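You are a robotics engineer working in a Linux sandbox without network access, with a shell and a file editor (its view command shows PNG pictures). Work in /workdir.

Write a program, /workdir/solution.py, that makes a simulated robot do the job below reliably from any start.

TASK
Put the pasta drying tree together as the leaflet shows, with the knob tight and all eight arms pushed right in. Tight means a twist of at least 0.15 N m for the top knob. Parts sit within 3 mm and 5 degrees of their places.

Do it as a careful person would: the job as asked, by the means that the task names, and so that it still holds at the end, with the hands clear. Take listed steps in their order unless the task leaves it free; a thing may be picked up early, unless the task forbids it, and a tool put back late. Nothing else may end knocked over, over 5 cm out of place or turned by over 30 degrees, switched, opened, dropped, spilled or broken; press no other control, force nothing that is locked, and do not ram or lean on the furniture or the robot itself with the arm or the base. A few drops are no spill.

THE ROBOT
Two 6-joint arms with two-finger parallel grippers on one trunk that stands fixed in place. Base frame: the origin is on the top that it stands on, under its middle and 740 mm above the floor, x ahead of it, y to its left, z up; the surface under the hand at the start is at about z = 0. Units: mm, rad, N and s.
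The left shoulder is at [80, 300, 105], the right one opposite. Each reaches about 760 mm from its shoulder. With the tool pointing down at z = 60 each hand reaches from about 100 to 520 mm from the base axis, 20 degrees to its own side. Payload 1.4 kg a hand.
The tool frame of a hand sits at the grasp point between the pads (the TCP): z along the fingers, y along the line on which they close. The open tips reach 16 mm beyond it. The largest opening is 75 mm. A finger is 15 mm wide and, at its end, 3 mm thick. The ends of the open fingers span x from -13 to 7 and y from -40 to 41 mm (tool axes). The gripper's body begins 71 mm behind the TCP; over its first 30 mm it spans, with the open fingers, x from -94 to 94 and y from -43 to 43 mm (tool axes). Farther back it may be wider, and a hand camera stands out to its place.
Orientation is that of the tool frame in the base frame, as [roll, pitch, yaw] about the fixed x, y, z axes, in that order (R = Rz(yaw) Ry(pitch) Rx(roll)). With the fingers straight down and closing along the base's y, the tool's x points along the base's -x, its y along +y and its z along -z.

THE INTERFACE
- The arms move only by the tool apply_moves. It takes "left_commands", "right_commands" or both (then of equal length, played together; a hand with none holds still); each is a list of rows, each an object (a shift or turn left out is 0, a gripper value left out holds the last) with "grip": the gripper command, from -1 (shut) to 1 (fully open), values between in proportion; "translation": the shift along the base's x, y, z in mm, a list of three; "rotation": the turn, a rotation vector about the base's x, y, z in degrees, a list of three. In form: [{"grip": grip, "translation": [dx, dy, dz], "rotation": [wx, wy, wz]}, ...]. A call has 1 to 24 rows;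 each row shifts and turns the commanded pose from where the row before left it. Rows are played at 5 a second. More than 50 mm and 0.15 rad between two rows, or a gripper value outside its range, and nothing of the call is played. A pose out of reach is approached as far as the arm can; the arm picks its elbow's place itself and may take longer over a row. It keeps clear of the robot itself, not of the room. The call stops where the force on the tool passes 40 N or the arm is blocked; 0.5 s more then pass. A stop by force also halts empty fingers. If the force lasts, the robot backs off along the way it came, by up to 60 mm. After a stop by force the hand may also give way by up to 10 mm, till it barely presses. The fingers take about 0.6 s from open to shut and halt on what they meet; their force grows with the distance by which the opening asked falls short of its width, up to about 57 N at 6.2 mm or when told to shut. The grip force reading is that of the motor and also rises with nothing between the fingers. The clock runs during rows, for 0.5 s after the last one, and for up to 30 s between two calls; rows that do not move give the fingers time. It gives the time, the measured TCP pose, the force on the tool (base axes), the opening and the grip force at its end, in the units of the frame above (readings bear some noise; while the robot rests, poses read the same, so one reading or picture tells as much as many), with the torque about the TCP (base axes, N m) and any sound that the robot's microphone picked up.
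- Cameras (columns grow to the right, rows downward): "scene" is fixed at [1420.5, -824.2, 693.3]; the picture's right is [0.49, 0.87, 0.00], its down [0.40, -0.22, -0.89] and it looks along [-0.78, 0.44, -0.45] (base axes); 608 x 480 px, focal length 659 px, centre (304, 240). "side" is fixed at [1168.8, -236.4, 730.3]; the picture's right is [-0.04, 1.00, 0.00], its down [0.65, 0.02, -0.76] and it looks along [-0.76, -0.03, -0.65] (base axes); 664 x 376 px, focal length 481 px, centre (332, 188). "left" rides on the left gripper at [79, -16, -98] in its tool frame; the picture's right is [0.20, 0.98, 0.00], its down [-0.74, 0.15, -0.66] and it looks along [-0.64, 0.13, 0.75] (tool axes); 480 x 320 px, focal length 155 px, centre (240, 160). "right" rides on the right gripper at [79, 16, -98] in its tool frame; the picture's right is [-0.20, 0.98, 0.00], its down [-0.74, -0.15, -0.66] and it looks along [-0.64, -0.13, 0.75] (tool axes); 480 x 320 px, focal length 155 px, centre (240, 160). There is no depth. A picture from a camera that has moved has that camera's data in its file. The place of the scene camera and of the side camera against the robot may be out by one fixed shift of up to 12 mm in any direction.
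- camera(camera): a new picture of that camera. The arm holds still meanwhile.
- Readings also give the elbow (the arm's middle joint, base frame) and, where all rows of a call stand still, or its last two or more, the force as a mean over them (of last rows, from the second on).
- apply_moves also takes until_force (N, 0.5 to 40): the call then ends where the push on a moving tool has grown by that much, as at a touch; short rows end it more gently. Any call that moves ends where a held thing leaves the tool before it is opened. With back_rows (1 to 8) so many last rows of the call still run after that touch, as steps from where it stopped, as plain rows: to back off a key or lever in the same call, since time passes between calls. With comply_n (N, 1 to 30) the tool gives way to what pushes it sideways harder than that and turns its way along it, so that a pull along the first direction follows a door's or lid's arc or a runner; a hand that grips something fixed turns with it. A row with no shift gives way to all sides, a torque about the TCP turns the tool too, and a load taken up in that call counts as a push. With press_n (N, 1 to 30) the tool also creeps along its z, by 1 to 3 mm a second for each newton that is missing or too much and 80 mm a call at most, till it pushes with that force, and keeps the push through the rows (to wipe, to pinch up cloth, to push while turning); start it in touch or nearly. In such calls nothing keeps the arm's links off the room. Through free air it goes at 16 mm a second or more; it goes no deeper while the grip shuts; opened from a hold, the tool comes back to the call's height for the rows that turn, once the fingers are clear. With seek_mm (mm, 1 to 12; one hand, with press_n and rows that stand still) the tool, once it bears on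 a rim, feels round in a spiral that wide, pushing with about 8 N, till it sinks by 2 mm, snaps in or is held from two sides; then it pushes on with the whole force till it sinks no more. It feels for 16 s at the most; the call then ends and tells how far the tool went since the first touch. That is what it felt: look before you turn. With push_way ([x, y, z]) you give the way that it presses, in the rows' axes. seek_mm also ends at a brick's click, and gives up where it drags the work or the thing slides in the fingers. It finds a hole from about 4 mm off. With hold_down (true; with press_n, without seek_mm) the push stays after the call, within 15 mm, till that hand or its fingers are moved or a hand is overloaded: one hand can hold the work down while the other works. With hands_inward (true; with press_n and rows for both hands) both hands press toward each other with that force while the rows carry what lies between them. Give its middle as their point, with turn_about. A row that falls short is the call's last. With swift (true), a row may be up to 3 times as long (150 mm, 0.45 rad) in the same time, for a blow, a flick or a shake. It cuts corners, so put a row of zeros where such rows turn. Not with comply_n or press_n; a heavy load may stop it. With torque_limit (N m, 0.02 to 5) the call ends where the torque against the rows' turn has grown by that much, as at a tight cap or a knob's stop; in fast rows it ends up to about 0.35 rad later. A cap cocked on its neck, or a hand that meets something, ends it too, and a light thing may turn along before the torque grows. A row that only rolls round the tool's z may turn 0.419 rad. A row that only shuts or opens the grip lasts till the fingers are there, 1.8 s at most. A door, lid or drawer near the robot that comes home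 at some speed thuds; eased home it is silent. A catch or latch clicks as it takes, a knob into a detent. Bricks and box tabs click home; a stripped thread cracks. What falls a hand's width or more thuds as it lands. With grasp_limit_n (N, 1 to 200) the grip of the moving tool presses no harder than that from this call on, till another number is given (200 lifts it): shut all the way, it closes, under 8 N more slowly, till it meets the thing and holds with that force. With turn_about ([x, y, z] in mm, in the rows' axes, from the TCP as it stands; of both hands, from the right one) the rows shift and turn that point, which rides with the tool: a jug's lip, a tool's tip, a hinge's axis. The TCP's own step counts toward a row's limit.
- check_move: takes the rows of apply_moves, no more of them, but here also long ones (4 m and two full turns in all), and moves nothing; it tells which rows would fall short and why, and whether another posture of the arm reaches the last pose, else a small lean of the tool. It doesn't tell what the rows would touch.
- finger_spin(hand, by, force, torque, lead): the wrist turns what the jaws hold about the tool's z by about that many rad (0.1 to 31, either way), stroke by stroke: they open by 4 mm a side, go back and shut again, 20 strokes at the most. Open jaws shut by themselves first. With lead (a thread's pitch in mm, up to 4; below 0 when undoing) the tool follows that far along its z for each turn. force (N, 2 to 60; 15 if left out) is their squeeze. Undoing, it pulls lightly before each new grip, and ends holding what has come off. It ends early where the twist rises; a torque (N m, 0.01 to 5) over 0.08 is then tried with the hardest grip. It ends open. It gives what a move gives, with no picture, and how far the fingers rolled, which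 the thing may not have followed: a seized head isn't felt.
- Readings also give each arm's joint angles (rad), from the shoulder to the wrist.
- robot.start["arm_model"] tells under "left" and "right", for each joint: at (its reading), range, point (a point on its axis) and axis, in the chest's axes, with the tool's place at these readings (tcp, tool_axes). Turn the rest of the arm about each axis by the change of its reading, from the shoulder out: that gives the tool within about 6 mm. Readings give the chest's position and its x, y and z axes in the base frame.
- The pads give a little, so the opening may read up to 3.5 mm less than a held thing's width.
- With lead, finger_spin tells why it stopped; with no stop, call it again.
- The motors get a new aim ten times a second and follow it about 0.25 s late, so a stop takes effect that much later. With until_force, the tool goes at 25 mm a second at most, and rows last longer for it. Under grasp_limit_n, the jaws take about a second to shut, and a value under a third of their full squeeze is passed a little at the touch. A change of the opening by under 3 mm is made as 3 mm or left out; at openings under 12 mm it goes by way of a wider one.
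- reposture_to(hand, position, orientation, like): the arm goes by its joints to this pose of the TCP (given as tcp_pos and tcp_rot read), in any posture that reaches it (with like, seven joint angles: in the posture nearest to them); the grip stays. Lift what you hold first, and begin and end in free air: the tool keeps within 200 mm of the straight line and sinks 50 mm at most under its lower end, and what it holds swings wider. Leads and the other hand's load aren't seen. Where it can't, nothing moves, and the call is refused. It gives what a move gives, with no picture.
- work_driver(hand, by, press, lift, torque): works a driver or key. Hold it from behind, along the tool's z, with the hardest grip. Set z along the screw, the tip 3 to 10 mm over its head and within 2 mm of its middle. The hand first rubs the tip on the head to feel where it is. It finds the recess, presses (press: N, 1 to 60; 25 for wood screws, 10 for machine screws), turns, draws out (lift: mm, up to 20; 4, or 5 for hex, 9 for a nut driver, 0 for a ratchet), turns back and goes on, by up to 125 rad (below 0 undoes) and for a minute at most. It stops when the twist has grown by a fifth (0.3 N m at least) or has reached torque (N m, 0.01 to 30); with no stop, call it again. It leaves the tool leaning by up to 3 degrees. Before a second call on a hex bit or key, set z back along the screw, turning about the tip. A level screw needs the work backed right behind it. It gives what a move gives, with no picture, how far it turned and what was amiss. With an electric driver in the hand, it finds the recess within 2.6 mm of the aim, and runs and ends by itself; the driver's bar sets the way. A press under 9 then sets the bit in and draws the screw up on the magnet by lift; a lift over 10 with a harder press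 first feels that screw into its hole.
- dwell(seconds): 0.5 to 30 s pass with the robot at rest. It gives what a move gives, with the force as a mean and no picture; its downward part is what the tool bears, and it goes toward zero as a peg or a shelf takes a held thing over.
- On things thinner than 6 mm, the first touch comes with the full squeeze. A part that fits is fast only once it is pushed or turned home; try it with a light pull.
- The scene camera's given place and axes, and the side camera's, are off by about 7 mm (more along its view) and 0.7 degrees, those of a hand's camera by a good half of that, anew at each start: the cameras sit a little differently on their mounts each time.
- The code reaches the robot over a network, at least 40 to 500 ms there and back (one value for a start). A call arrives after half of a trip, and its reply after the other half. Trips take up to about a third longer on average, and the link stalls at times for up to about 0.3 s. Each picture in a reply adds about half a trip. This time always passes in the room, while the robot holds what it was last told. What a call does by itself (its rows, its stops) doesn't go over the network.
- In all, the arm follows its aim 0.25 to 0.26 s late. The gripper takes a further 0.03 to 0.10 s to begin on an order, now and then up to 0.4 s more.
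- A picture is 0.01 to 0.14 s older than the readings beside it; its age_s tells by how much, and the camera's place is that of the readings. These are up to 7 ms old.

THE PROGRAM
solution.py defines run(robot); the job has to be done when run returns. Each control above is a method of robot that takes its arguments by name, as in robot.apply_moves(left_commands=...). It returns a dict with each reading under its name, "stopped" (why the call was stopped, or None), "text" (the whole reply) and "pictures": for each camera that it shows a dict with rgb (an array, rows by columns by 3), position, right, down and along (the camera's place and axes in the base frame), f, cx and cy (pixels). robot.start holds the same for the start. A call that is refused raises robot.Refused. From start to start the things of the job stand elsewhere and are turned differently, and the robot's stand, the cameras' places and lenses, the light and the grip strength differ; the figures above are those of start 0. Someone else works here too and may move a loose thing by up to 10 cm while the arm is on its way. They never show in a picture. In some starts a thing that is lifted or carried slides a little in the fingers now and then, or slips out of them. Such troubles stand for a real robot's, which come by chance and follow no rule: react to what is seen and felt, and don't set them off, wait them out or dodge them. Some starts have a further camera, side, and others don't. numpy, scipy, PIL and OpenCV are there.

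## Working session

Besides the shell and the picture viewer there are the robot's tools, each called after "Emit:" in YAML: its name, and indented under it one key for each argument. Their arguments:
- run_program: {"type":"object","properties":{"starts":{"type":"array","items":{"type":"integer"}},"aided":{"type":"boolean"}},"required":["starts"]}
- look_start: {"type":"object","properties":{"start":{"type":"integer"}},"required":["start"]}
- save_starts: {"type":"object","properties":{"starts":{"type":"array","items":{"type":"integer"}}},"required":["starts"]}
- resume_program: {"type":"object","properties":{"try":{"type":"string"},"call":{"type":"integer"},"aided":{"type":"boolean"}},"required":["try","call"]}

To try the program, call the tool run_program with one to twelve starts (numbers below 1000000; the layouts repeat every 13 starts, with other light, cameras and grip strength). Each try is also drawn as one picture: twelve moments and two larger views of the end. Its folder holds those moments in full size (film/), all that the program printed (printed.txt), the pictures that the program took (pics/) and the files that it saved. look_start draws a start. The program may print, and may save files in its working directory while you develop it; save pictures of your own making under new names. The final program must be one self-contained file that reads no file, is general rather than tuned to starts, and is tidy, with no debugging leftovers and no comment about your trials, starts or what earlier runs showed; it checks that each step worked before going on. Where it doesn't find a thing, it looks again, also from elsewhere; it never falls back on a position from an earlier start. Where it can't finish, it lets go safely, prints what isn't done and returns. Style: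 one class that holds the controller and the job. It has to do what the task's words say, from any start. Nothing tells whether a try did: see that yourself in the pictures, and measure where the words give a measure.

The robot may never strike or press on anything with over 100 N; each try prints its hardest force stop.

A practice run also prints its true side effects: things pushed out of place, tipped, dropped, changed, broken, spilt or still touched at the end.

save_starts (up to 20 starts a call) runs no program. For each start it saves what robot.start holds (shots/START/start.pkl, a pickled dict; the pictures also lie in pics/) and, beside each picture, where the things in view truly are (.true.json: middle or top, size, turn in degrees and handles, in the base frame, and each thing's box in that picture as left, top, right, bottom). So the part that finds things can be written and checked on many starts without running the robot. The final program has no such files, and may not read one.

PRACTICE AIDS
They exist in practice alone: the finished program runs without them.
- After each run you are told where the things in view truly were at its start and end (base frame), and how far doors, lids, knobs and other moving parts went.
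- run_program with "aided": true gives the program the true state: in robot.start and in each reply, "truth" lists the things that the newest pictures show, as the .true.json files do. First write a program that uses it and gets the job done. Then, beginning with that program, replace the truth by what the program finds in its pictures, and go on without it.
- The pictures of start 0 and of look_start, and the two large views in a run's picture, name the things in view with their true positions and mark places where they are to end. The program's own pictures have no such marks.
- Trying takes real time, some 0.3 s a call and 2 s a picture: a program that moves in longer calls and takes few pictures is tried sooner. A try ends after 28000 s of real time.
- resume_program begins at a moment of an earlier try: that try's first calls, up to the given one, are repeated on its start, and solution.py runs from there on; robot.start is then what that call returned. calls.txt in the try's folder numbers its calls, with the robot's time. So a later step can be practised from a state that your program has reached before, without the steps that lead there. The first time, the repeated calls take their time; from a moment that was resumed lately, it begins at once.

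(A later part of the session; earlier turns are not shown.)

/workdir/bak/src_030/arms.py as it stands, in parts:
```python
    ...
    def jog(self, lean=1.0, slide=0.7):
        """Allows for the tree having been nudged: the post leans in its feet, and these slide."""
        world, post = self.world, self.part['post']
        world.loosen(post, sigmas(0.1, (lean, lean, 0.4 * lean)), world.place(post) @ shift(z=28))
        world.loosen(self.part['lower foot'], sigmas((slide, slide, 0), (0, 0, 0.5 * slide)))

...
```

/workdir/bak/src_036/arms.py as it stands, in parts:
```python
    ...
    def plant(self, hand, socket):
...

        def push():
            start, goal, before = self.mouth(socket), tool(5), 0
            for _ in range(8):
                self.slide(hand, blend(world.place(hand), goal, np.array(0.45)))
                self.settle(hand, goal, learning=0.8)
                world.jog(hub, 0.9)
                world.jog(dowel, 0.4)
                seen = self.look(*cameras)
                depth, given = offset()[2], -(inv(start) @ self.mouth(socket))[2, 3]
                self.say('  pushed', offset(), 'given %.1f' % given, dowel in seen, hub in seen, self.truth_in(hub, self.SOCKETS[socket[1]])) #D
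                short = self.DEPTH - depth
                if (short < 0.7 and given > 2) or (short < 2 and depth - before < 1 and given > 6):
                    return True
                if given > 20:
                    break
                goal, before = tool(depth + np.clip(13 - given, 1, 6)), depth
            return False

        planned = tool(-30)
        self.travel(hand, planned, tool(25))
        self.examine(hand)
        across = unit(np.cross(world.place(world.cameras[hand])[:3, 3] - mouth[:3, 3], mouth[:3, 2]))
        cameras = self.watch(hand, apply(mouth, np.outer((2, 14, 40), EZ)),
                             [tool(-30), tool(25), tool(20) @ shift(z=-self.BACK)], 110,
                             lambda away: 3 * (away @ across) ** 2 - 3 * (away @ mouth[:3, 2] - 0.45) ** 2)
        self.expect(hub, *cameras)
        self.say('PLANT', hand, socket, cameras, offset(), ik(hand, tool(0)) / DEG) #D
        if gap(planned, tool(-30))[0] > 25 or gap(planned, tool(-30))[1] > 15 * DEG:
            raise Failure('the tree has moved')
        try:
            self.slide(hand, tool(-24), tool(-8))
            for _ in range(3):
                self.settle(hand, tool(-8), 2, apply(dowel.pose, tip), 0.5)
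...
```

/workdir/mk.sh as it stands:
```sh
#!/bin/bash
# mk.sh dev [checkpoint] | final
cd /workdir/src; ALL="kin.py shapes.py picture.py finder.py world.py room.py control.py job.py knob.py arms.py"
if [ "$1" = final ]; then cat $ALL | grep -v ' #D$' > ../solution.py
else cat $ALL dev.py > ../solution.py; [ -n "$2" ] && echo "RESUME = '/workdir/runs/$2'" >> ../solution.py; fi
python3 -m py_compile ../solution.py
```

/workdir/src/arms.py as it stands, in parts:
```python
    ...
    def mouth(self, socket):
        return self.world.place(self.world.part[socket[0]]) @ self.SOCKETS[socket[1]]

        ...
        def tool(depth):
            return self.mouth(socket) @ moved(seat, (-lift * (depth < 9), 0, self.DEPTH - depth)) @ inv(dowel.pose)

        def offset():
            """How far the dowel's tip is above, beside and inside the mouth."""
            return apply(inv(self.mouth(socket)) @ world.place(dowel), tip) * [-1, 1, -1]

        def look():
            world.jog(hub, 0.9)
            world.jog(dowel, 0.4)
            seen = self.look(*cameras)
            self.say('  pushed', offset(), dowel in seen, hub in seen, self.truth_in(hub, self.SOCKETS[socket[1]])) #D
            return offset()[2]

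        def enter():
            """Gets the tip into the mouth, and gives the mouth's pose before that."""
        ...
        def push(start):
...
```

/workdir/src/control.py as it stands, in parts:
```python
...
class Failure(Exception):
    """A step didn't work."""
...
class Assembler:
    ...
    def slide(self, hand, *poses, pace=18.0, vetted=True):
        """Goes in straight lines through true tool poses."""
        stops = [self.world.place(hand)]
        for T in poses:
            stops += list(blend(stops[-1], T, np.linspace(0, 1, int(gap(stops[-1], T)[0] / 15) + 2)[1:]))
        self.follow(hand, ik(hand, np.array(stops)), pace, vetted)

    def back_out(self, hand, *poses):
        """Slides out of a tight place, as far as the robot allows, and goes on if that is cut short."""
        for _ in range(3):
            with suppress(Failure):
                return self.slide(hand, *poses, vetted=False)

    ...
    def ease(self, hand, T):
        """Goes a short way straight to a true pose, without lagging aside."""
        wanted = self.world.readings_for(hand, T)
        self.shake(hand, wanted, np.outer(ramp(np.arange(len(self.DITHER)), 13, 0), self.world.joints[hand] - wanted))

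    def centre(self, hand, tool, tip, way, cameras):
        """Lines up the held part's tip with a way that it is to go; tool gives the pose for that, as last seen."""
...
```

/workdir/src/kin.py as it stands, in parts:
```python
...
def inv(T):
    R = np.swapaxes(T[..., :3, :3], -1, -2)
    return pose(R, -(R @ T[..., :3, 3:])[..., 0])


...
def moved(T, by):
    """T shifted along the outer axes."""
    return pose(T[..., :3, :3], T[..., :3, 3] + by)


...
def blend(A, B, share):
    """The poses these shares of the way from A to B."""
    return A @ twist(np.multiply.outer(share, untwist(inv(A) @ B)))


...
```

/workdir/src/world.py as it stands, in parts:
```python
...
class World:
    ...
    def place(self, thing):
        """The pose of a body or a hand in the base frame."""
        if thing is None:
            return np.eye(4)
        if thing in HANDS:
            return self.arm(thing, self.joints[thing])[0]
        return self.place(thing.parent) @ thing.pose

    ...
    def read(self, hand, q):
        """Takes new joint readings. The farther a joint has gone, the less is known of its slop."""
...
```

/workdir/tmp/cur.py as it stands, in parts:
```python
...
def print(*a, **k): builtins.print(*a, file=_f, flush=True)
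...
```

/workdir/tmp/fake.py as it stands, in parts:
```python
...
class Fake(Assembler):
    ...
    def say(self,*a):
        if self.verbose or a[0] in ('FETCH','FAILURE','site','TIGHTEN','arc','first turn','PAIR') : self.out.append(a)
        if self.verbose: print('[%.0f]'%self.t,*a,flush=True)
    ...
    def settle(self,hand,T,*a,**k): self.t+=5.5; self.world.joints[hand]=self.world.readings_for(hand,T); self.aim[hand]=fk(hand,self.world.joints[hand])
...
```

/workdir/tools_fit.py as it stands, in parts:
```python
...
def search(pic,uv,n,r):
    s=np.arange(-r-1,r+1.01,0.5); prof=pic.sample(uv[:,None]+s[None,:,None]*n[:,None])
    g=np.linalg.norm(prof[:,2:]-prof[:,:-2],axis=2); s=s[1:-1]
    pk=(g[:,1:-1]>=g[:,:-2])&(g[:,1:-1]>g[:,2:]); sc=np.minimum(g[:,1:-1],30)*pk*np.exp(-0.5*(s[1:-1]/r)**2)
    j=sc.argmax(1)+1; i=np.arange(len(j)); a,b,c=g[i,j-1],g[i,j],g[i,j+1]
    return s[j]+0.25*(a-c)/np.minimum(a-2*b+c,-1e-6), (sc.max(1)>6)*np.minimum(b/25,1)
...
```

```bash
cd /workdir; cat src/knob.py src/arms.py src/dev.py
```

```text
    # ------------------------------------------------------------ the knob

    KNOB_HOME, KNOB_GAPE, STEP = 292, 56, 5 * DEG
    KNOB_GRASPS = shift(z=22) @ ry(np.pi - np.arange(50, 95, 10) * DEG)
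    TIGHT, DRAG = 0.25, 0.10  # N m: the twist aimed for, and the least that the wrists' friction adds to its reading

    def arc(self, hand, axis, grasps):
        """The tool poses, in clockwise order, of the grasp that can go farthest round an upright axis."""
        count = round(2 * np.pi / self.STEP)
        tools = axis @ rz(-circle(count))[:, None] @ grasps
        flat, scene = tools.reshape(-1, 4, 4), self.room.scene([self.world.part['knob']])
        cost = self.strain(hand, np.array([flat, moved(flat, 22 * EZ)]), self.KNOB_GAPE, scene)
        runs = np.zeros((2 * count, len(grasps)), int)
        for i, row in enumerate(np.tile(cost.reshape(count, -1) < max(4, cost.min() + 3), (2, 1))):
            runs[i] = (runs[i - 1] + 1) * row
        end, best = np.unravel_index(runs.argmax(), runs.shape)
        return tools[np.arange(end - min(runs.max(), 26) + 1, end + 1) % count, best]

    def start_knob(self):
        """Sets the knob on its stud and gives it a first turn."""
        world, joint = self.world, self.JOINTS['knob']
        knob, post = world.part['knob'], world.part['post']
        self.locate(post)
        top = world.place(post) @ joint.seat
        hand = self.fetch(knob, top, 22 * EZ)
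        arc = self.arc(hand, top, inv(knob.pose)[None])
        ends = np.array([arc @ shift(z=-self.BACK)])
        arc = arc[:1 + np.flatnonzero(np.isfinite(self.strain(hand, ends, self.KNOB_GAPE, None))).max(initial=-1)][-13:]
        self.say('first turn', len(arc)) #D
        if len(arc) < 5:
            self.working = hand, ik(hand, self.twin(hand, top, 22 * EZ) @ inv(knob.pose))
            raise Failure("the knob can't be turned as it is held")
        seats = inv(world.place(post)) @ arc @ knob.pose
        cameras = self.mate(hand, joint, seats[0])
        with suppress(Failure):
            self.slide(hand, *(world.place(post) @ moved(seats[1:], -2 * EZ) @ inv(knob.pose)))
        self.seat(knob, joint, cameras)

    def brace(self, hand, reserved):
        """The best grasp for holding the post still, clear of reserved balls, and its cost."""
        post = self.world.part['post']
        poses, _, costs = post.shape.grasps
        grasps = (post.shape.symmetries[:, None] @ poses).reshape(-1, 4, 4)
        tools = self.world.place(post) @ grasps
        cost = np.tile(costs, 4) + self.fitness(hand, tools, 0.1 * EZ, 28, self.room.scene([post]))
        if (fit := np.isfinite(cost)).any():
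            cost[fit] -= 0.3 * self.room.rooms(hand, ik(hand, tools[fit]), hand_balls(hand, 50), None, [reserved])[:, 3]
        return cost.min(), grasps[cost.argmin()]

    def tighten(self):
        """Screws the knob down with one hand while the other holds the post."""
        world, knob, plans = self.world, self.world.part['knob'], []
        self.locate(knob)
        for hand in HANDS:
            if len(arc := self.arc(hand, world.place(knob), self.KNOB_GRASPS)):
                cost, grasp = self.brace(OTHER[hand], self.arm_at(hand, arc[::3]))
                plans.append((cost + 150 / len(arc) + 3 * len(self.room.shunned[hand]), hand, grasp))
                self.say('TIGHTEN', hand, len(arc), cost) #D
        cost, hand, grasp = min(plans, key=lambda plan: plan[0], default=(np.inf, None, None))
        if np.isinf(cost):
            raise Failure('there is no way to turn the knob')
        self.grip(hand, self.KNOB_GAPE)
        self.park(hand)
        self.take(OTHER[hand], world.part['post'], grasp, 28, 50, 40)
        self.bracing = OTHER[hand]
        try:
            self.visit_knob(hand)
        finally:
            self.bracing = None
            self.release(OTHER[hand], 50)
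            world.jog(knob)
        self.tight = True

    def visit_knob(self, hand):
        """Brings the fingers round the knob, screws it down and takes them away again."""
        world, knob = self.world, self.world.part['knob']
        arc = inv(world.place(knob)) @ self.arc(hand, world.place(knob), self.KNOB_GRASPS)
        self.say('arc', len(arc)) #D
        if len(arc) < 6:
            self.working = hand, self.posture(hand)
            raise Failure('there is no room to turn the knob')
        middle = len(arc) // 2
        entries = np.array([moved(arc[middle] @ shift(z=-back), up * EZ) for back, up in ((30, 30), (0, 40), (50, 0))])
        entry = entries[self.strain(hand, world.place(knob) @ entries[None], 75, self.room.scene()).argmin()]
        self.travel(hand, world.place(knob) @ entry, world.place(knob) @ arc[middle])
        world.jog(knob)
        self.expect(knob, hand)
        try:
            self.slide(hand, *(world.place(knob) @ np.array([entry, *arc[middle::-1]])))
            self.screw(hand, arc)
        finally:
            self.grip(hand, self.KNOB_GAPE)
            at = gap(world.place(knob) @ arc, world.place(hand))[1].argmin()
            way = arc[np.linspace(at, middle, abs(at - middle) + 1).astype(int)]
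            self.back_out(hand, *(world.place(knob) @ np.array([*way, entry])))

    def screw(self, hand, arc):
        """Turns the knob stroke by stroke, from the arc's start, until both wrists feel that it is tight."""
        world, knob = self.world, self.world.part['knob']
        drags, hard = [self.DRAG], 0
        for _ in range(round(10 * 2 * np.pi / self.STEP / (len(arc) - 1))):
            world.jog(knob, 0.5)
            world.loosen(knob, sigmas((0, 0, 0.1), 0))
            self.expect(knob, hand)
            if gap(world.place(hand), world.place(knob) @ arc[0])[0] > 2.5:
                self.settle(hand, world.place(knob) @ arc[0])
            self.say(' stroke', untwist(inv(world.place(knob) @ arc[0]) @ world.place(hand)) * U, knob.pose[:3, 3], self.true('knob')) #D
            if not 29 < self.grip(hand, 0, 45 if hard < 2 else 200) < 37:
                if world.opening[hand] < 20 and knob.misses > 1:
                    world.lose(knob)
                raise Failure('the fingers missed the knob')
            down = knob.pose[2, 3] < self.KNOB_HOME + 1.8
            for stretch in np.array_split(arc[1:], len(arc) // 6 if down or hard else 1):
                self.slide(hand, *(world.place(knob) @ stretch), pace=30)
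                reading = (self.reply[hand + '_moment'][2] - self.reply[OTHER[hand] + '_moment'][2]) / 2
                torque = reading - max(self.DRAG, np.median(drags))
                self.say('   twist %.2f' % torque, self.reply[hand + '_moment'][2], self.reply[OTHER[hand] + '_moment'][2], self.reply[hand + '_ft_force']) #D
                if (down or hard > 1) and torque > (self.TIGHT if hard < 5 else 0.7 * self.TIGHT):
                    return
            self.grip(hand, self.KNOB_GAPE)
            if torque > 0.1:
                hard += 1
            else:
                drags.append(reading)
            knob.pose[2, 3] = max(knob.pose[2, 3] - (len(arc) - 1) * self.STEP / (2 * np.pi), self.KNOB_HOME - 0.3)
            self.slide(hand, *(world.place(knob) @ arc[-2::-1]), pace=40)
        raise Failure("the knob doesn't get tight")

    # ------------------------------------------------------------ the arms of the tree

    SOCKETS = rz(circle(4)) @ shift(29, 0, 13) @ ry(np.pi / 2)  # at the mouth, with z outward and x downward
    DEPTH = 17

    def mouth(self, socket):
        return self.world.place(self.world.part[socket[0]]) @ self.SOCKETS[socket[1]]

    def aim_at(self, socket):
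        """The pose of a dowel that is right in a socket, and the way out of there."""
        mouth = self.mouth(socket)
        return mouth @ shift(z=85 - self.DEPTH), 40 * mouth[:3, 2]

    def pair(self):
        """The dowel and the socket to take next, such that those left over suit one another too."""
        world = self.world
        sockets = [socket for socket, dowel in self.arms.items() if not dowel]
        due = [socket for socket in sockets if socket[0] == sockets[0][0]]
        for hand, dowel in self.held.items():
            if dowel:
                return dowel, min(due, key=lambda socket: self.twins(hand, *self.aim_at(socket))[1].min())
        dowels = [dowel for dowel in world.dowels if not dowel.fitted]
        for dowel in dowels:
            self.locate(dowel)
        starts = [self.rates_here(dowel) for dowel in dowels]
        goals = [self.rates(dowels[0], *self.aim_at(socket)) for socket in sockets]
        cost = np.minimum([[self.choose(dowels[0], start, goal)[0] for start in starts] for goal in goals], 40)
        under = ramp(np.array([norm((world.place(dowel) - self.site)[:2, 3]) for dowel in dowels]), 350, 150)
        chosen = linear_sum_assignment(cost + 6 * np.outer([socket not in due for socket in sockets], under))[1]
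        i = max(range(len(due)), key=lambda i: (cost[i, chosen[i]] < 40) * (cost[i, chosen[i]] + 6 * under[chosen[i]]))
        self.say('PAIR', [(s[0][0] + str(s[1]), world.dowels.index(dowels[j]), round(cost[k, j], 1)) for k, (s, j) in enumerate(zip(sockets, chosen))], i) #D
        return dowels[chosen[i]], sockets[i]

    def add_arm(self):
        self.locate(self.world.part['post'])
        dowel, socket = self.pair()
        self.plant(self.fetch(dowel, *self.aim_at(socket)), socket)

    def plant(self, hand, socket):
        """Pushes the held dowel into a socket, following the tree as it gives way, until it goes no deeper."""
        world, dowel, hub = self.world, self.held[hand], self.world.part[socket[0]]
        mouth = self.mouth(socket)
        seat = inv(mouth) @ self.twin(hand, *self.aim_at(socket))
        tip, lift = apply(inv(seat), -self.DEPTH * EZ), 0.6

        def tool(depth):
            return self.mouth(socket) @ moved(seat, (-lift * (depth < 9), 0, self.DEPTH - depth)) @ inv(dowel.pose)

        def offset():
            """How far the dowel's tip is above, beside and inside the mouth."""
            return apply(inv(self.mouth(socket)) @ world.place(dowel), tip) * [-1, 1, -1]

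        def look():
            world.jog(hub, 0.9)
            world.jog(dowel, 0.4)
            seen = self.look(*cameras)
            self.say('  pushed', offset(), dowel in seen, hub in seen, self.truth_in(hub, self.SOCKETS[socket[1]])) #D
            return offset()[2]

        def enter():
            """Gets the tip into the mouth, and gives the mouth's pose before that."""
            for _ in range(4):
                self.slide(hand, tool(-8))
                self.centre(hand, partial(tool, -8), tip, mouth[:3, 2], cameras)
                start = self.mouth(socket)
                self.ease(hand, tool(5))
                if look() > 1:
                    return start
                self.slide(hand, moved(world.place(hand), 16 * mouth[:3, 2]))
                look()
            raise Failure("an arm doesn't go in")

        def push(start):
            depth, before = offset()[2], 0
            for _ in range(10):
                short, given = self.DEPTH - depth, -(inv(start) @ self.mouth(socket))[2, 3]
                self.say('   given %.1f' % given) #D
                if (short < 0.7 and given > 2) or (short < 2 and depth - before < 1 and given > 6):
                    return
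                if given > 20:
                    break
                goal = tool(depth + np.clip(13 - given, 1, 6))
                self.slide(hand, blend(world.place(hand), goal, np.array(0.45)))
                self.settle(hand, goal, 0.8)
                before, depth = depth, look()
            raise Failure("an arm doesn't go right in")

        planned = tool(-30)
        self.travel(hand, planned, tool(25))
        self.examine(hand)
        across = unit(np.cross(world.place(world.cameras[hand])[:3, 3] - mouth[:3, 3], mouth[:3, 2]))
        cameras = self.watch(hand, apply(mouth, np.outer((2, 14, 40), EZ)),
                             [tool(-30), tool(25), tool(20) @ shift(z=-self.BACK)], 110,
                             lambda away: 3 * (away @ across) ** 2 - 3 * (away @ mouth[:3, 2] - 0.45) ** 2)
        self.expect(hub, *cameras)
        self.say('PLANT', hand, socket, cameras, offset(), ik(hand, tool(0)) / DEG) #D
        if gap(planned, tool(-30))[0] > 25 or gap(planned, tool(-30))[1] > 15 * DEG:
            raise Failure('the tree has moved')
        sag = self.sag[hand]
        try:
            self.slide(hand, tool(-24))
            start = enter()
            sag = self.sag[hand].copy()
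            push(start)
        except Failure:
            self.sag[hand] = sag
            self.back_out(hand, tool(-30))
            world.jog(hub)
            raise
        self.sag[hand] = sag
        pivot = self.SOCKETS[socket[1]] @ shift(z=-8)
        world.reset(dowel, hub, pivot @ ry(3 * DEG) @ shift(z=93 - self.DEPTH), sigmas((0.2, 0.2, 1.5), 0.1),
                    scatter(sigmas((0, 0, 0.3), (0.3, 0.3, 0)), shift(z=-76)))
        world.loosen(dowel, sigmas(0, (1, 1, 0)), world.place(hub) @ pivot)
        self.release(hand, self.gape(12, mouth[:3, 2]))
        world.jog(hub)
        self.expect(dowel, *cameras)
        self.say('PLANTED', socket, '%.1f' % self.depth(socket, dowel), self.truth_in(hub, self.SOCKETS[socket[1]])) #D
        self.arms[socket], dowel.fitted, self.checked = dowel, True, False

    def depth(self, socket, dowel):
        return -(inv(self.mouth(socket)) @ self.world.place(dowel) @ shift(z=-85))[2, 3]

    def check_arms(self):
        """Looks at each arm once more; one that is gone or has crept out has to be put in again."""
        world = self.world
        for dowel in self.arms.values():
            world.loosen(dowel, sigmas((0, 0, 2.5), 0))
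        seen = Counter()
        for socket, dowel in self.arms.items():
            for _ in range(2):
                if seen[dowel] < 2:
                    seen.update(self.look_at(apply(self.mouth(socket), 70 * EZ), 170, 300))
        for socket, dowel in self.arms.items():
            self.say('CHECK', socket, seen[dowel], dowel.misses, '%.1f' % self.depth(socket, dowel), self.truth_in(world.part[socket[0]], self.SOCKETS[socket[1]])) #D
            gone = not seen[dowel] and dowel.misses > 1
            if gone or self.depth(socket, dowel) < self.DEPTH - 3:
                self.arms[socket], dowel.fitted = None, False
            if gone:
                world.lose(dowel)
        self.checked = True

    # ------------------------------------------------------------ the job

    def todo(self):
        """The steps that aren't done yet, in the leaflet's order."""
        part = self.world.part
        steps = [('look over the table', self.explored, self.explore),
                 ('lay the lower foot', part['lower foot'].fitted, self.lay_foot)]
        steps += [(f'fit the {name}', part[name].fitted, self.start_knob if name == 'knob' else partial(self.fit, name))
                  for name in self.JOINTS]
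        steps += [('tighten the knob', self.tight, self.tighten)]
        steps += [(f'push in arm {i + 1}', i < sum(map(bool, self.arms.values())), self.add_arm) for i in range(8)]
        steps += [('check the arms', self.checked, self.check_arms)]
        return [(name, step) for name, done, step in steps if not done]

    def recover(self):
        """Gets the arms out of the way after a failure, and takes a fresh look."""
        world = self.world
        if self.working:
            self.room.shunned[self.working[0]].append(self.working[1])
        self.call('dwell', seconds=1)
        with suppress(Failure):
            self.check_holds()
        if self.explored:
            for hand in HANDS:
                with suppress(Failure):
                    self.park(hand)
            self.look(*world.cameras)

    def finish(self):
        """Puts down what is still held and draws both arms back."""
        for hand in HANDS if self.explored else ():
            for _ in range(3):
                with suppress(Failure):
                    if self.held[hand]:
                        self.put(hand, self.spots(self.held[hand], 400))
                    self.park(hand)
                    break

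    def assemble(self):
        tries, failure = Counter(), None
        while (todo := self.todo()) and tries[todo[0][0]] < self.TRIES:
            name, step = todo[0]
            tries[name] += 1
            self.say('STEP', name, tries[name]) #D
            try:
                if failure:
                    self.recover()
                self.working = None
                step()
                self.room.forgive()
                failure = None
            except Failure as error:
                failure = error
                self.say('FAILURE', error) #D
        self.finish()
        if todo:
            print(f"Not done: {', '.join(name for name, _ in todo)}." + (f' At the last try {failure}.' * bool(failure)))


def run(robot):
    Assembler(robot).assemble()


import builtins, pickle, time, os, sys, traceback, copy
_f = open('log.txt', 'w')
np.set_printoptions(precision=2, suppress=True, linewidth=200, legacy='1.25')
def print(*a, **k): builtins.print(*a, file=_f, flush=True)
U = np.array([1, 1, 1, 57.3, 57.3, 57.3])
NAMES={'lower cross foot':'lower foot','upper cross foot':'upper foot','pasta tree post':'post','pale hub':'pale hub','dark hub':'dark hub','spacer collar':'collar','top knob':'knob','drying arm':'dowel'}

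class Spy:
    """logs all calls"""
    def __init__(self, robot):
        self.robot = robot; self.start = robot.start; self.log = []; self.shots = []; self.plays = []; self.n = 0; self.truth = robot.start.get('truth'); self.owner = None; self.Refused = robot.Refused; self.t = 0; self.wall = 0
    def __getattr__(self, name):
        if name.startswith('__'): raise AttributeError(name)
        def f(**kw):
            t0 = time.time(); r = getattr(self.robot, name)(**kw); self.n += 1; self.wall += time.time() - t0
            if r.get('truth'): self.truth = r['truth']
            self.t = r.get('time', self.t)
            self.log.append((self.n, name, {k: v for k, v in r.items() if k not in ('pictures', 'text')}))
            extra = [l for l in r['text'].split('\n') if l and not l.startswith(('left_', 'right_', 'time', 'chest', 'taken', 'every row')) and 'joints allow' not in l]
            if r.get('stopped') or (extra and name != 'camera'): print('  |', self.n, name, r.get('stopped'), extra)
            if name == 'camera':
                w = self.owner.world; p = r['pictures'][kw['camera']]
                self.shots.append(dict(p, rgb=cv2.imencode('.jpg', np.asarray(p['rgb'])[..., ::-1], [1, 93])[1], cam=kw['camera'], n=self.n, joints=dict(w.joints), opening=dict(w.opening), truth=r.get('truth')))
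            return r
        return f

class DevPickler(pickle.Pickler):
    def persistent_id(self, o):
        if isinstance(o, type) and globals().get(o.__name__) is o and o.__name__ in ('Shape', 'Body', 'World', 'Room', 'Picture', 'Spy', 'Dev'): return o.__name__
    def reducer_override(self, o):
        if type(o).__name__ in ('Shape', 'Body', 'World', 'Room', 'Picture'): return object.__new__, (type(o),), o.__dict__
        return NotImplemented
class DevUnpickler(pickle.Unpickler):
    def persistent_load(self, n): return globals()[n]

class Dev(Assembler):
    def __init__(self, robot):
        spy = Spy(robot); super().__init__(spy); spy.owner = self; self.t0 = time.time(); self.c0 = time.process_time()
    def say(self, *a):
        print('[%d #%d t=%.0f]' % (self.robot.n, len(self.robot.shots), self.robot.t), *a)
        if a[0] == 'STEP' and self.explored: self.checkpoint(self.robot.n)
    def noted(self, c, s):
        W = self.world; shot = self.robot.shots[-1]
        shot['camera'] = W.place(W.cameras[c]); shot['parts'] = [(p.name, W.place(p), p in s, W.fits.get(p)) for p in W.parts]
        for e in W.events: self.say('   event', c, *e)
        return s
    def look(self, *cameras):
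        return set().union(*[self.noted(c, Assembler.look(self, c)) for c in cameras])
    def chart(self, c):
        return self.noted(c, super().chart(c))
    def checkpoint(self, tag):
        state = {k: v for k, v in self.__dict__.items() if k not in ('robot', 'reply', 't0', 'c0')}
        R = self.room; keep = R.views, R.space; R.dev = None; R.views, R.space = [(*v[:4], cv2.imencode('.png', v[4])[1]) for v in R.views], None
        G = {p.shape: p.shape.grasps for p in self.world.bodies if p.shape}
        for s in G: s.grasps = None
        with open(f'ck_{tag}.pkl', 'wb') as f: DevPickler(f).dump((state, self.robot.n))
        R.views, R.space = keep
        for s in G: s.grasps = G[s]
    def restore(self, path):
        fresh = self.world; state, n = DevUnpickler(open(path, 'rb')).load(); self.__dict__.update(state); self.robot.n = n
        for a, b in zip(self.world.bodies, fresh.bodies): a.shape = b.shape
        self.room.set_heights(self.room.heights); self.room.views = [(*v[:4], cv2.imdecode(v[4], 0)) for v in self.room.views]
    def save(self):
        self.say('END wall %.0f robot %.0f cpu %.0f' % (time.time() - self.t0, self.robot.wall, time.process_time() - self.c0))
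        pickle.dump({'log': self.robot.log, 'shots': self.robot.shots, 'start': self.robot.start}, open('log.pkl', 'wb'))
    def true(self, name):
        return [(t['centre'], t['yaw'], t.get('tilt')) for t in self.robot.truth or () if NAMES.get(t['name']) == name]
    def truth_in(self, hub, socket):
        h = [t for t in self.robot.truth or () if NAMES.get(t['name']) == hub.name]
        if not h: return ''
        c = np.array(h[0]['centre']); e = (self.world.place(hub) @ socket @ shift(z=70))[:3, 3]
        t = min((t for t in self.robot.truth if t['name'] == 'drying arm'), key=lambda t: norm(np.array(t['centre']) - e), default=None)
        return t and 'TRUE %.1f tilt %s' % (114 - norm(np.array(t['centre']) - c), t['tilt'])

RESUME = None
def run(robot):
    d = Dev(robot)
    try:
        if RESUME: d.restore(RESUME)
        d.assemble()
    except Exception:
        print(traceback.format_exc())
    finally:
        d.save()
```

```bash
cd /workdir; cat src/room.py; cut -c1-1200 tmp/o2.txt | tail -4
```

```text
# ---------------------------------------------------------------- where the arms can go

JOINT_REACH = np.array([450, 420, 330, 240, 180, 110.0])


class Room:
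    """The table, what stands on it besides the parts, and the free ways between these."""

    CELL, CORNER, CELLS, TALLEST = 10.0, np.array([-400.0, -1100.0, 0.0]), (140, 160), 290
    FOOTPRINTS = (((0, 0), 75), (BASE['left'][:2], 125), (BASE['right'][:2], 125))
    LEEWAY, ELBOW_ROOM, BODY_ROOM = 5 * DEG, 12, 5

    def __init__(self, world, rng):
        self.world, self.rng = world, rng
        self.views, self.refused = [], {hand: [] for hand in HANDS}
        self.forgive()
        self.cells = self.CORNER[:2] + self.CELL * np.indices(self.CELLS).transpose(1, 2, 0)
        self.table, self.wall = np.zeros(self.CELLS), (EX, -200.0)
        self.set_heights(np.full(self.CELLS, self.TALLEST))

    def forgive(self):
        """Forgets the postures in which a step has failed, and the extra room that the robot has asked for."""
        self.shunned = {hand: [] for hand in HANDS}
        self.elbow_room, self.body_room = self.ELBOW_ROOM, self.BODY_ROOM

    def set_heights(self, heights):
        self.heights = heights
        filled = (np.arange(40) * self.CELL <= heights[..., None]) & (heights[..., None] > 0)
        self.space = (ndimage.distance_transform_edt(~filled, self.CELL) - self.CELL).astype(np.float32)

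    def lookup(self, field, points):
        cells = (points - self.CORNER[:field.ndim]) / self.CELL
        return ndimage.map_coordinates(field, np.moveaxis(cells, -1, 0), order=1, mode='nearest')

    def note(self, name, picture):
        """Keeps what a picture tells of free space: wherever table or wood shows, nothing else stands."""
        table = picture.colours['table'] > 0.5
        other = (~table & (picture.colours['wood'] < 0.5)).astype(np.uint8)
        broad = cv2.morphologyEx(other, cv2.MORPH_OPEN, np.ones((5, 5)))
        drawn = cv2.morphologyEx(broad & (picture.colours['robot'] < 0.5), cv2.MORPH_CLOSE, np.ones((21, 21)))
        free = table | ((broad | drawn) == 0)
        kinds = np.where(self.world.covered(name, picture), 0, 1 + free + table).astype(np.uint8)
        self.views.append((name, self.world.joints.get(name), picture.f, picture.centre, kinds))

    def with_leaflet(self, heights, solid, rim, facing):
        """Heights in which the leaflet leans back from its lower edge; that is sought among some cells."""
        edges = (shift(*self.cells[rim].T)[:, None] @ rz(facing + np.arange(-30, 31, 2) * DEG)).reshape(-1, 4, 4)
        strip = np.transpose(grid((8, 16, 30), np.arange(-200, 201, 25), 0))
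        behind, before = (self.lookup(solid * 1.0, carry(edges, k * strip)[..., :2]).mean(1) for k in (-1, 1))
        self.leaflet_fit = (behind - before).max(), edges[(behind - before).argmax()] #D
        if np.max(behind - before, initial=0) < 0.7:
            return heights
        edge = edges[np.argmax(behind - before)]
        ahead, aside = np.moveaxis((self.cells - edge[:2, 3]) @ edge[:2, :2], -1, 0)
        slope, near = np.clip(24 - 2 * ahead, 0, self.TALLEST), np.abs(ahead + 35) < 115
        heights = np.where(near & (np.abs(aside) < 185), slope, heights)
        return np.where(near & (np.abs(aside) < 350), np.minimum(heights, slope), heights)

    def remap(self):
        """Carves the fixed obstacles and the table's outline out of all noted pictures."""
        levels = np.arange(0, self.TALLEST, 20)
        voxels = np.concatenate([np.repeat(self.cells[:, :, None], len(levels), 2),
                                 np.broadcast_to(levels[:, None], self.CELLS + (len(levels), 1))], -1)
        votes = np.zeros((4,) + voxels.shape[:3], np.int16)
        for name, q, f, centre, kinds in self.views:
            camera = self.world.cameras[name].pose
            seen = apply(inv(camera if q is None else self.world.arm(name, q)[0] @ camera), voxels)
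            pixels = np.rint(centre + f * seen[..., :2] / np.maximum(seen[..., 2:], 1e-3))
            shown = (seen[..., 2] > 30) & np.all((pixels >= 0) & (pixels < kinds.shape[::-1]), -1)
            shown &= (norm(seen) < 750) | (q is None)
            kind = np.zeros(shown.shape, np.uint8)
            kind[shown] = kinds[tuple(pixels[shown].astype(int).T[::-1])]
            votes += kind == np.arange(4)[:, None, None, None]
        blocked, wood, table = votes[1:]
        green = ndimage.binary_opening(table[..., 0] > 0.5 * (wood + blocked)[..., 0], np.ones((3, 3)))
        labels, _ = ndimage.label(ndimage.binary_closing(green, np.ones((5, 5))))
        near = labels[(norm(self.cells - [150, -150]) < 250) & (labels > 0)]
        corners = np.int32(hull(np.argwhere(labels == np.bincount(near, minlength=1).argmax())[:, ::-1]))
        top = cv2.fillConvexPoly(np.zeros(self.CELLS, np.uint8), corners, 1) > 0
        self.dev = votes, green, top #D
        standing = wood + table <= 0.2 * blocked
        spots = self.cells[top]
        front = unit(np.linalg.eigh(np.cov(spots.T))[1][:, 0])
        front = min((rz(a)[:2, :2] @ front * np.sign(front[0]) for a in np.arange(-12, 13) * DEG),
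                    key=lambda way: np.ptp(spots @ way))
        depth = self.cells @ front - min(spots @ front)
        own = np.any([norm(self.cells - centre) < radius for centre, radius in self.FOOTPRINTS], 0)
        solid = ndimage.binary_opening(standing[..., 0] & ~own & (top | (depth < 400)), np.ones((5, 5)))
        overhang = ndimage.binary_dilation(solid, np.ones((11, 11))) & ~own
        standing &= solid[..., None] | (overhang[..., None] & (blocked > 1))
        standing = ndimage.binary_opening(standing, np.ones((3, 3, 1)))
        heights = np.minimum((standing * (levels + 20)).max(2), self.TALLEST)
        rim = solid & (depth > 150) & ndimage.binary_dilation(green, iterations=2)
        heights = self.with_leaflet(heights, solid, rim, np.arctan2(front[1], front[0]))
        self.wall = np.r_[front, 0], min(spots @ front)
        self.set_heights(heights)
        self.table = ndimage.distance_transform_edt(top & ~own & (heights == 0), self.CELL) - self.CELL

    def scene(self, skip=()):
        return [(part.shape, self.world.place(part)) for part in self.world.parts if part not in skip]

    @staticmethod
    def own_room(hand, q, carried):
        """The distance from an arm to the trunk and the other base, and from what it carries to its own shoulder."""
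        frames = chain(hand, q)
        centres, radii = arm_balls(frames, carried)
        fixed = [(np.eye(4), capsule) for capsule in TRUNK] + [(pose(p=BASE[OTHER[hand]]), c) for c in PLINTH]
        own = [(pose(p=BASE[hand]), capsule) for capsule in PLINTH] + list(zip(frames, SHOULDER))
        return np.min([(to_segment(centres[:, some], *np.moveaxis(carry(T, np.array([a, b], float)), -2, 0))
                        - 0.8 * radii[some]).min(1) - r
                       for some, capsules in ((slice(None), fixed), (slice(len(carried)), own))
                       for T, (a, b, r) in capsules], 0)

    def rooms(self, hand, q, carried, scene, others=()):
        """The room round an arm at these joint angles: of the hand and of the links to the things about, to the
        robot's body, and to other balls. With no scene, only the robot counts."""
        if len(q) > 400:
            return np.concatenate([self.rooms(hand, part, carried, scene, others)
                                   for part in np.array_split(q, len(q) // 400 + 1)])
        centres, radii = arm_balls(chain(hand, q), carried)
        things, arm = np.full((2,) + centres.shape[:2], 999.0)
        if scene is not None:
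            things = np.min([centres[..., 2], self.lookup(self.space, centres) - 3,
                             centres @ self.wall[0] - self.wall[1] - 10], 0)
        flat, sizes = centres.reshape(-1, 3), np.tile(radii, len(q))
        squares = dot(flat, flat)

        def within(middle, reach):
            return np.flatnonzero(squares - 2 * flat @ middle + middle @ middle < (sizes + reach + 45) ** 2)
        for shape, T in scene or ():
            near = within(apply(T, shape.middle), shape.radius)
            things.flat[near] = np.minimum(things.flat[near], to_boxes(apply(inv(T), flat[near]), shape.boxes))
        for at, extents in others:
            for some in np.array_split(np.arange(len(at)), len(at) // 24 + 1):
                middle = at[some].mean(0)
                near = within(middle, max(norm(at[some] - middle) + extents[some]) + self.elbow_room)
                apart = (distances(at[some], flat[near]) - extents[some, None]).min(0)
                arm.flat[near] = np.minimum(arm.flat[near], apart - self.elbow_room)
        body = self.own_room(hand, q, carried)
        if (close := body < 45).any():
            bent = ik(hand, inv(self.world.mount(hand)) @ fk(hand, q[close]))
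            body[close] = np.minimum(self.own_room(hand, bent, carried) + 5,
                                     self.own_room(hand, bent - self.world.errors[hand][World.OFFSET], carried))
        body = 2 * (body - self.body_room)
        for refused in self.refused[hand]:
            body = np.minimum(body, norm((q - refused) * JOINT_REACH) - 25)
        things, n = things - radii, len(carried)
        return np.stack([things[:, :n].min(1), things[:, n:].min(1), body, (arm - radii).min(1)], 1).clip(None, 45)

    def route(self, hand, start, goal, free, margin=22.0):
        """Joint angles to go by, in straight stretches that keep clear; None if there is no way."""
        ends = np.array([start, goal])
        at_ends = free(ends)

        def passable(a, b):
            q = np.linspace(a, b, int(norm((b - a) * JOINT_REACH) / 14) + 2)
            away = distances(q * JOINT_REACH, ends * JOINT_REACH)[..., None]
            wanted = np.minimum(margin, (np.minimum(at_ends, 0.6 * at_ends) - 1.5 + 0.08 * away).min(1))
            return np.all(free(q[::5]) > wanted[::5]) and np.all(free(q) > wanted)
        if passable(start, goal):
            return ends
        for count, spread in ((150, 0.25), (400, 0.45), (900, 0.7)):
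            share = np.clip(self.rng.uniform(-0.4, 1.4, (count, 1)), 0, 1)
            nodes = start + share * (goal - start) + spread * self.rng.uniform(0.3, 1.2, (count, 1)) * (
                self.rng.standard_normal((count, 6)) * [0.7, 0.7, 0.9, 1, 1, 1] - [0, 0.6, 0.4, 0, 0, 0])
            nodes = nodes[leeway(nodes) > 1.5 * self.LEEWAY]
            nodes = np.vstack([ends, nodes[free(nodes).min(1) > margin][:160]])
            lengths = distances(nodes * JOINT_REACH, nodes * JOINT_REACH) + 30
            proven = set()
            for _ in range(count):
                costs, before = dijkstra(lengths, indices=0, return_predecessors=True)
                if np.isinf(costs[1]):
                    break
                path = [1]
                while path[-1]:
                    path.append(before[path[-1]])
                for step in zip(path, path[1:]):
                    if step not in proven and not passable(*nodes[list(step)]):
                        lengths[step] = lengths[step[::-1]] = 0
                        break
                    proven.add(step)
                else:
                    return nodes[path[::-1]]
        return None

    def viewpoints(self, hand, target, near, far, liking, count=9000):
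        """Joint angles from which the hand's camera shows a point, best first. liking rates the camera's place."""
        rng, mount = self.rng, self.world.cameras[hand].pose
        away = unit(rng.standard_normal((count, 3)))
        away[:, 2] = np.abs(away[:, 2]) * 1.15 - 0.15
        away, distance = unit(away), rng.uniform(near, far, count)
        ray = unit(np.stack([rng.uniform(-0.8, 0.8, count), rng.uniform(-0.7, -0.3, count), np.ones(count)], 1))

        def frame(z, hint):
            x = unit(np.cross(hint, z))
            return pose(np.stack([x, np.cross(z, x), z], -1))
        camera = moved(frame(-away, rng.standard_normal((count, 3))) @ inv(frame(ray, EY)),
                       target + away * distance[:, None])
        q = ik(hand, camera @ inv(mount))
        keep = leeway(q) > 1.6 * self.LEEWAY
        cost = (2 * (distance - near) / (far - near) + ray[:, 0] ** 2 - liking(away)
                + norm((q - self.world.joints[hand]) * JOINT_REACH) / 900)[keep]
        return q[keep][np.argsort(cost)]
== 6 cpu 281 robot 1629 site 305 -100 75[] | lower foot:r 4.1 | upper foot:r 4.3 | post:r 4.3 | pale hub:r 11.4 | collar:r 10.2 | dark hub:r 5.7 | knob:l inf/inf | cl | cl | cl | cl | knob:r 2.8 | first turn 12 | FAILURE there is no free way for the right arm | first turn 9 | TIGHTEN left 24 -11.8 | TIGHTEN right 19 -11.8 | arc 24 | Pp0 | dowel:r 7.2 | FAILURE there is no free way for the right arm | Pp0 | dowel:r 7.8 | Pp3 | dowel:l 7.6 | unwatched dowel | Pp1 | dowel:r 10.6 | Pp2 | dowel:l 5.3 | Pd3 | dowel:r 33.4/49.1 | cr | cr | cr | cr | dowel:r 33.4/49.2 | Pd1 | dowel:r 15.1/43.8 | Pd0 | dowel:r 15.3/70.0 | Pd2 | dowel:l 3.6 | unwatched dowel | cr | cr
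== 7 cpu 66 robot 1105 site 395 -115 59[] | lower foot:r 5.2 | upper foot:r 5.3 | post:r 4.1 | pale hub:r 10.0 | collar:r 5.9 | dark hub:r 10.8 | knob:r 6.4 | first turn 8 | TIGHTEN left 23 -4.8 | TIGHTEN right 23 -5.8 | LIMIT left [-26.  68.  36.  88.  67. -84.] | arc 23 | LIMIT left [-26.  68.  36.  88.  67. -84.] | Pp0 | dowel:r 6.9 | LIMIT left [-26.  67.  37.  88.  66. -83.] | Pp2 | dowel:r 8.3 | Pp3 | dowel:l 6.7 | Pp1 | dowel:l 3.5 | Pd0 | dowel:r 12.5 | Pd1 | dowel:r 7.0 | Pd3 | dowel:r 8.0 | Pd2 | dowel:l 3.2 | cr | cr
== 8 cpu 99 robot 1245 site 320 -145 45['upper foot'] | upper foot:l inf/1009.0 | cr | cr | cr | cr | upper foot:l inf/1009.0 | cr | cr | cr | cr | upper foot:l inf/1009.0 | cr | cr | cr | cr | upper foot:l inf/1009.0 | cr | cr | cr | cr | FAILURE there is no way to grasp the upper foot | site 320 -145 45['upper foot'] | upper foot:r 4.0 | lower foot:r 4.0 | upper foot:r 4.1 | unwatched upper foot | post:r 5.0 | pale hub:r 10.6 | collar:l inf/13.7 | collar:r 3.5 | dark hub:r 11.8 | knob:r 2.5 | first turn 11 | TIGHTEN left 23 0.2 | TIGHTEN right 21 -1.6 | arc 20 | Pp3 | dowel:l 5.8 | unwatched dowel | Pp0 | dowel:r 6.1 | Pp1 | dowel:l 5.7 | Pp2 | dowel:r 5.6 | Pd0 | dowel:r 9.1 | Pd3 | dowel:r 8.9 | Pd2 | dowel:l 5.5 | Pd1 | dowel:r 6.1 | cr | cr
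== 9 cpu 70 robot 1178 site 290 -130 14[] | lower foot:r 4.0 | upper foot:r 4.1 | post:r 4.8 | pale hub:r 7.6 | collar:r 9.5 | dark hub:l inf/9.9 | dark hub:r 0.1 | knob:r 6.1 | first turn 11 | TIGHTEN left 24 2.2 | TIGHTEN right 20 -13.5 | arc 20 | Pp0 | dowel:r 6.7 | Pp1 | dowel:l 5.7 | Pp3 | dowel:l 6.6 | Pp2 | dowel:r 6.3 | Pd1 | dowel:l 6.2 | unwatched dowel | Pd3 | dowel:r 8.3 | Pd2 | dowel:r 7.3 | Pd0 | dowel:r 4.8 | cr | cr
```

```bash
cd /workdir; ./py - <<'E'
import re,glob
for d in sorted(glob.glob('runs/034_*')):
    L=open(d+'/log.txt').read().split('\n')
    cur=None
    for l in L:
        if ' PLANT ' in l: cur=[]
        elif cur is not None and ' pushed ' in l:
            m=re.search(r'pushed \[(.*?)\]',l); v=[float(x) for x in m.group(1).split()]
            cur.append('%.1f'%v[2])
            g=re.search(r'given ([-\d.]+)',l)
            if g: cur[-1]+='/'+g.group(1)
        elif cur is not None and 'given' in l: cur[-1]+='/'+l.split()[-1]
        elif cur is not None and ('PLANTED' in l or 'FAILURE' in l):
            if cur and float(cur[0].split('/')[0])<1 or 'FAIL' in l: print(d[-7:],' '.join(cur)[:200], l.split(']',1)[1][:50])
            cur=None
E
grep -h "pushed" runs/034_start0/log.txt | head -3
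```

```text
_start0 -0.6/4.5 7.5/1.3 13.5/1.4 15.8/5.1 15.5/9.3  PLANTED ('pale hub', 3) 15.6 TRUE 17.2 tilt 88
_start0 0.2/4.4 7.9/1.1 14.5/0.7 16.0/5.6 16.1/9.2  PLANTED ('pale hub', 0) 16.1 TRUE 16.8 tilt 92
_start0 -0.4/3.3 0.6/6.8 5.7/6.2 15.6/1.9 15.8/4.8 15.8/8.1  PLANTED ('pale hub', 1) 17.1 TRUE 16.9 tilt 88
_start0 -0.8/7.0 10.4/3.0 16.5/4.3  PLANTED ('pale hub', 2) 15.6 TRUE 17.1 tilt 93
_start0 -1.6/3.5 -1.6/7.6 -1.3/10.0 10.3/2.2 17.6/-0.9 15.5/3.9 15.4/10.5  PLANTED ('dark hub', 1) 15.8 TRUE 16.7 tilt 87
_start0 -1.7/7.7 -1.3/11.5 3.7/9.9 13.3/4.6 16.0/7.6 16.5/12.1  PLANTED ('dark hub', 3) 16.0 TRUE 16.6 tilt 88
_start2 -1.7/1.7 -1.2/4.3 -0.6/8.1 12.9/0.5 15.1/5.5 15.3/8.5  PLANTED ('pale hub', 3) 15.3 TRUE 16.8 tilt 93
_start2 -1.3/5.2 1.8/7.2 14.8/3.5 16.8/7.6  PLANTED ('pale hub', 2) 15.3 TRUE 16.0 tilt 88
_start2 -2.0/6.1 0.2/8.0 13.4/0.8 15.5/2.4 15.3/8.0  PLANTED ('pale hub', 0) 15.2 TRUE 16.9 tilt 88
_start2 -1.4/3.6 5.4/2.0 12.5/2.8 16.7/3.4  PLANTED ('dark hub', 0) 16.0 TRUE 16.4 tilt 93
_start4 0.6/2.5 4.0/5.0 16.8/1.3 16.7/7.4  PLANTED ('pale hub', 3) 15.4 TRUE 16.8 tilt 87
_start4 -1.0/5.1 7.9/1.0 14.8/0.8 15.6/4.9 15.7/7.4  PLANTED ('pale hub', 1) 15.4 TRUE 16.9 tilt 87
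_start4 0.6/4.3 10.6/0.6 16.8/3.3  PLANTED ('pale hub', 0) 15.9 TRUE 16.9 tilt 88
_start4   FAILURE a move was cut short (out of reach)
_start5 -1.7/7.0 -1.6/8.9 -1.5/9.6 -1.8/11.0 -1.7/15.1 -1.7/15.1 4.4/14.2 10.5/13.6  FAILURE an arm doesn't go in
_start5 -1.6/7.0 12.5/0.4 15.1/3.4 15.0/8.9  PLANTED ('pale hub', 0) 14.8 TRUE 16.5 tilt 87
_start5 0.6/1.9 6.5/-0.1 12.0/-0.3 15.1/0.0 15.1/4.2 9.1/13.5 15.0/6.6 15.2/8.9  PLANTED ('pale hub', 1) 15.3 TRUE 16.5 tilt 92
_start5 -0.5/5.0 1.0/7.9 11.5/4.0 16.2/5.4 16.1/12.9  PLANTED ('dark hub', 2) 15.9 TRUE 16.5 tilt 92
_start8 -1.0/4.8 -0.8/8.2 5.6/8.4 16.8/4.3  PLANTED ('pale hub', 1) 15.8 TRUE 16.3 tilt 88
_start8 -1.7/6.1 -1.6/10.2 -1.4/11.3 3.9/6.1 10.8/6.1 15.0/8.0 15.1/9.7  PLANTED ('dark hub', 2) 15.0 TRUE 15.9 tilt 88
_start8 0.5/4.9 13.2/-0.4 16.3/3.4  PLANTED ('dark hub', 1) 15.8 TRUE 16.8 tilt 87
_start9 -2.3/5.9 -2.1/8.6 -2.2/10.0 -2.2/11.6 -2.3/11.9 -2.5/12.2 -2.4/12.2 -2.5/12.8  FAILURE an arm doesn't go in
_start9 0.2/3.9 1.6/7.9 15.2/-0.0 16.3/4.4 16.2/7.9  PLANTED ('pale hub', 2) 16.7 TRUE 16.7 tilt 92
_start9 -0.3/3.7 10.8/0.1 16.7/1.1 16.2/7.2  PLANTED ('dark hub', 3) 16.2 TRUE 16.8 tilt 87
[760 #242 t=1572]   pushed [ 0.34 -2.05 -0.6 ] given 4.5 True True TRUE 1.1 tilt 90
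[764 #244 t=1579]   pushed [ 0.82 -0.67  7.53] given 1.3 True True TRUE 9.2 tilt 91
[768 #246 t=1586]   pushed [ 0.46 -0.55 13.46] given 1.4 True True TRUE 15.0 tilt 90
```

```bash
cd /workdir; kill -- -4995 2>/dev/null; ./py - <<'E'
s=open('src/arms.py').read()
a=s.index("        def enter():"); b=s.index("        planned = tool(-30)")
s=s[:a]+'''        def push():
            """Pushes from just before the mouth. True if the tip gets to the bottom."""
            start, before = self.mouth(socket), 0
            self.ease(hand, tool(5))
            for count in range(11):
                depth = look()
                short, given = self.DEPTH - depth, -(inv(start) @ self.mouth(socket))[2, 3]
                self.say('   given %.1f' % given) #D
                if (short < 0.7 and given > 2) or (short < 2 and depth - before < 1 and given > 6):
                    return True
                if given > 20 or (depth < 0 and (given > 12 or count > 3)):
                    break
                goal, before = tool(depth + np.clip(13 - given, 1, 6)), depth
                self.slide(hand, blend(world.place(hand), goal, np.array(0.45)))
                self.settle(hand, goal, 0.8)
            return False

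        def insert():
            for _ in range(3):
                self.slide(hand, tool(-8))
                self.centre(hand, partial(tool, -8), tip, mouth[:3, 2], cameras)
                sag = self.sag[hand].copy()
                try:
                    if push():
                        return
                finally:
                    self.sag[hand] = sag
                self.slide(hand, moved(world.place(hand), (20 + max(offset()[2], 0)) * mouth[:3, 2]))
                look()
            raise Failure("an arm doesn't go right in")

'''+s[b:]
a=s.index("        sag = self.sag[hand]\n"); b=s.index("        pivot = ")
s=s[:a]+'''        try:
            self.slide(hand, tool(-24))
            insert()
        except Failure:
            if self.held[hand]:
                self.back_out(hand, tool(-30))
            world.jog(hub)
            raise
'''+s[b:]
open('src/arms.py','w').write(s)
E
./mk.sh dev; cat tmp/fake.py | head -80
```

```text
"""Kinematic dry run: real survey pictures replayed, then perfect motion and sight."""
import sys,os,time,pickle,traceback
exec(open('/workdir/tools_dev.py').read())
exec(compile(''.join(open(f'/workdir/src/{f}.py').read() for f in ('control','job','knob','arms')),'asm','exec'))
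def surveyed(s):
    L=load(f'031_start{s}' if s!=4 else '011_start4')
    class R: start=L['start']; Refused=KeyError
    d=Fake(R); W=d.world; c=f'/workdir/tmp/map{s}.npz'
    for cam in W.cameras:
        p=W.develop(cam,L['start']['pictures'][cam]); W.see(cam,p)
        if cam not in HANDS: d.room.note(cam,p)
    for sh in sorted(L['shots'][:-10],key=lambda sh:sh['cam'] in HANDS)+L['shots'][-10:]:
        p=replay(W,sh); W.see(sh['cam'],p)
        if sh['cam'] not in HANDS or any(sh is x for x in L['shots'][-10:]): d.room.note(sh['cam'],p)
    d.room.remap(); d.explored=True
    if s==6: W.lay(W.part['knob'],shift(-146,61),sigmas(1,1))
    for h in HANDS: d.aim[h]=fk(h,W.joints[h])
    return d
class Fake(Assembler):
    TRIES=2
    t=0; verbose=False; least=99
    def say(self,*a):
        if self.verbose or a[0] in ('FETCH','FAILURE','site','TIGHTEN','arc','first turn','PAIR') : self.out.append(a)
        if self.verbose: print('[%.0f]'%self.t,*a,flush=True)
    def true(self,n): return ''
    def truth_in(self,*a): return ''
    def call(self,name,**k): return self.reply
    def play(self,hand,commands,vetted=True):
        self.t+=0.2*len(commands)+0.8*np.ceil(len(commands)/24)
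        self.world.joints[hand]=commands[-1]; self.aim[hand]=fk(hand,commands[-1])
        k=self.world.part['knob']; self.reply=dict(self.reply); self.reply[hand+'_moment']=[0,0,0.9*(k.fitted and k.pose[2,3]<292)]; self.reply[OTHER[hand]+'_moment']=[0,0,0]
        if leeway(commands).min()<1.2*DEG: self.out.append(('LIMIT',hand,np.round(commands[leeway(commands).argmin()]/DEG)))
    def effort(self,hand,q): return 0*q
    def track(self,hand,r): return r
    def settle(self,hand,T,*a,**k): self.t+=5.5; self.world.joints[hand]=self.world.readings_for(hand,T); self.aim[hand]=fk(hand,self.world.joints[hand])
    ease=settle
    def take(self,hand,part,grasp,width,*a): self.w=width; super().take(hand,part,grasp,width,*a)
    def screw(self,*a): self.w=34; super().screw(*a)
    def grip(self,hand,o,force=200): self.t+=2; self.world.opening[hand]=o or self.w; return o or self.w
    def look(self,*cams):
        self.t+=0.6*len(cams); W=self.world
        for h,d in self.held.items():
            if d and d.name=='dowel' and getattr(self,'sock',None):
                X=inv(self.mouth(self.sock))@W.place(d); deep=85-X[2,3]
                if deep>17 and norm(X[:2,3])<5: f=W.part['lower foot']; f.pose=moved(f.pose,-(deep-17)*self.mouth(self.sock)[:3,2])
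        return set(W.parts)
    def chart(self,c): self.out.append(('chart',c)); return self.look(c)
    def scout(self,place):
        super().scout(place); R=self.room
        if place[0]<50: R.set_heights(R.heights*(norm(R.cells-place[:2])>140))
    def plant(self,hand,socket): self.sock=socket; super().plant(hand,socket); self.sock=None
    def watch(self,*a):
        c=super().watch(*a)
        if len(c)<2: self.out.append(('unwatched',self.held[c[0]].name))
        return c
def brief(a):
    if a[0]=='FETCH': return f"{a[1]}:{a[3][0]}{a[2][6:]}"+(f"/{a[4][7:]}" if a[5] else '')
    if a[0]=='site': return 'site %d %d %d'%a[2:5]+str([n[0] for n in a[5] if n[1]>.5])
    if a[0]=='chart': return 'c'+a[1][0]
    if a[0]=='PAIR': return 'P'+a[1][a[2]][0]
    return ' '.join('%.1f'%x if isinstance(x,float) else str(x) for x in a)
if __name__=='__main__':
    np.set_printoptions(legacy='1.25')
    for s in [int(a) for a in sys.argv[1:] if a!='-v'] or (0,1,2,3,4,5,6,7,8,9,10,11,25):
        t0=time.time(); Fake.verbose='-v' in sys.argv; d=surveyed(s); d.out=[]
        try: d.assemble()
        except Exception: traceback.print_exc()
        print('==',s,'cpu %.0f robot %.0f'%(time.time()-t0,d.t),' | '.join(map(brief,d.out)),flush=True)
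```

```bash
cd /workdir; sed -n '/^def grasp/,$p' src/shapes.py | head -170
```

```text
(no output)
```

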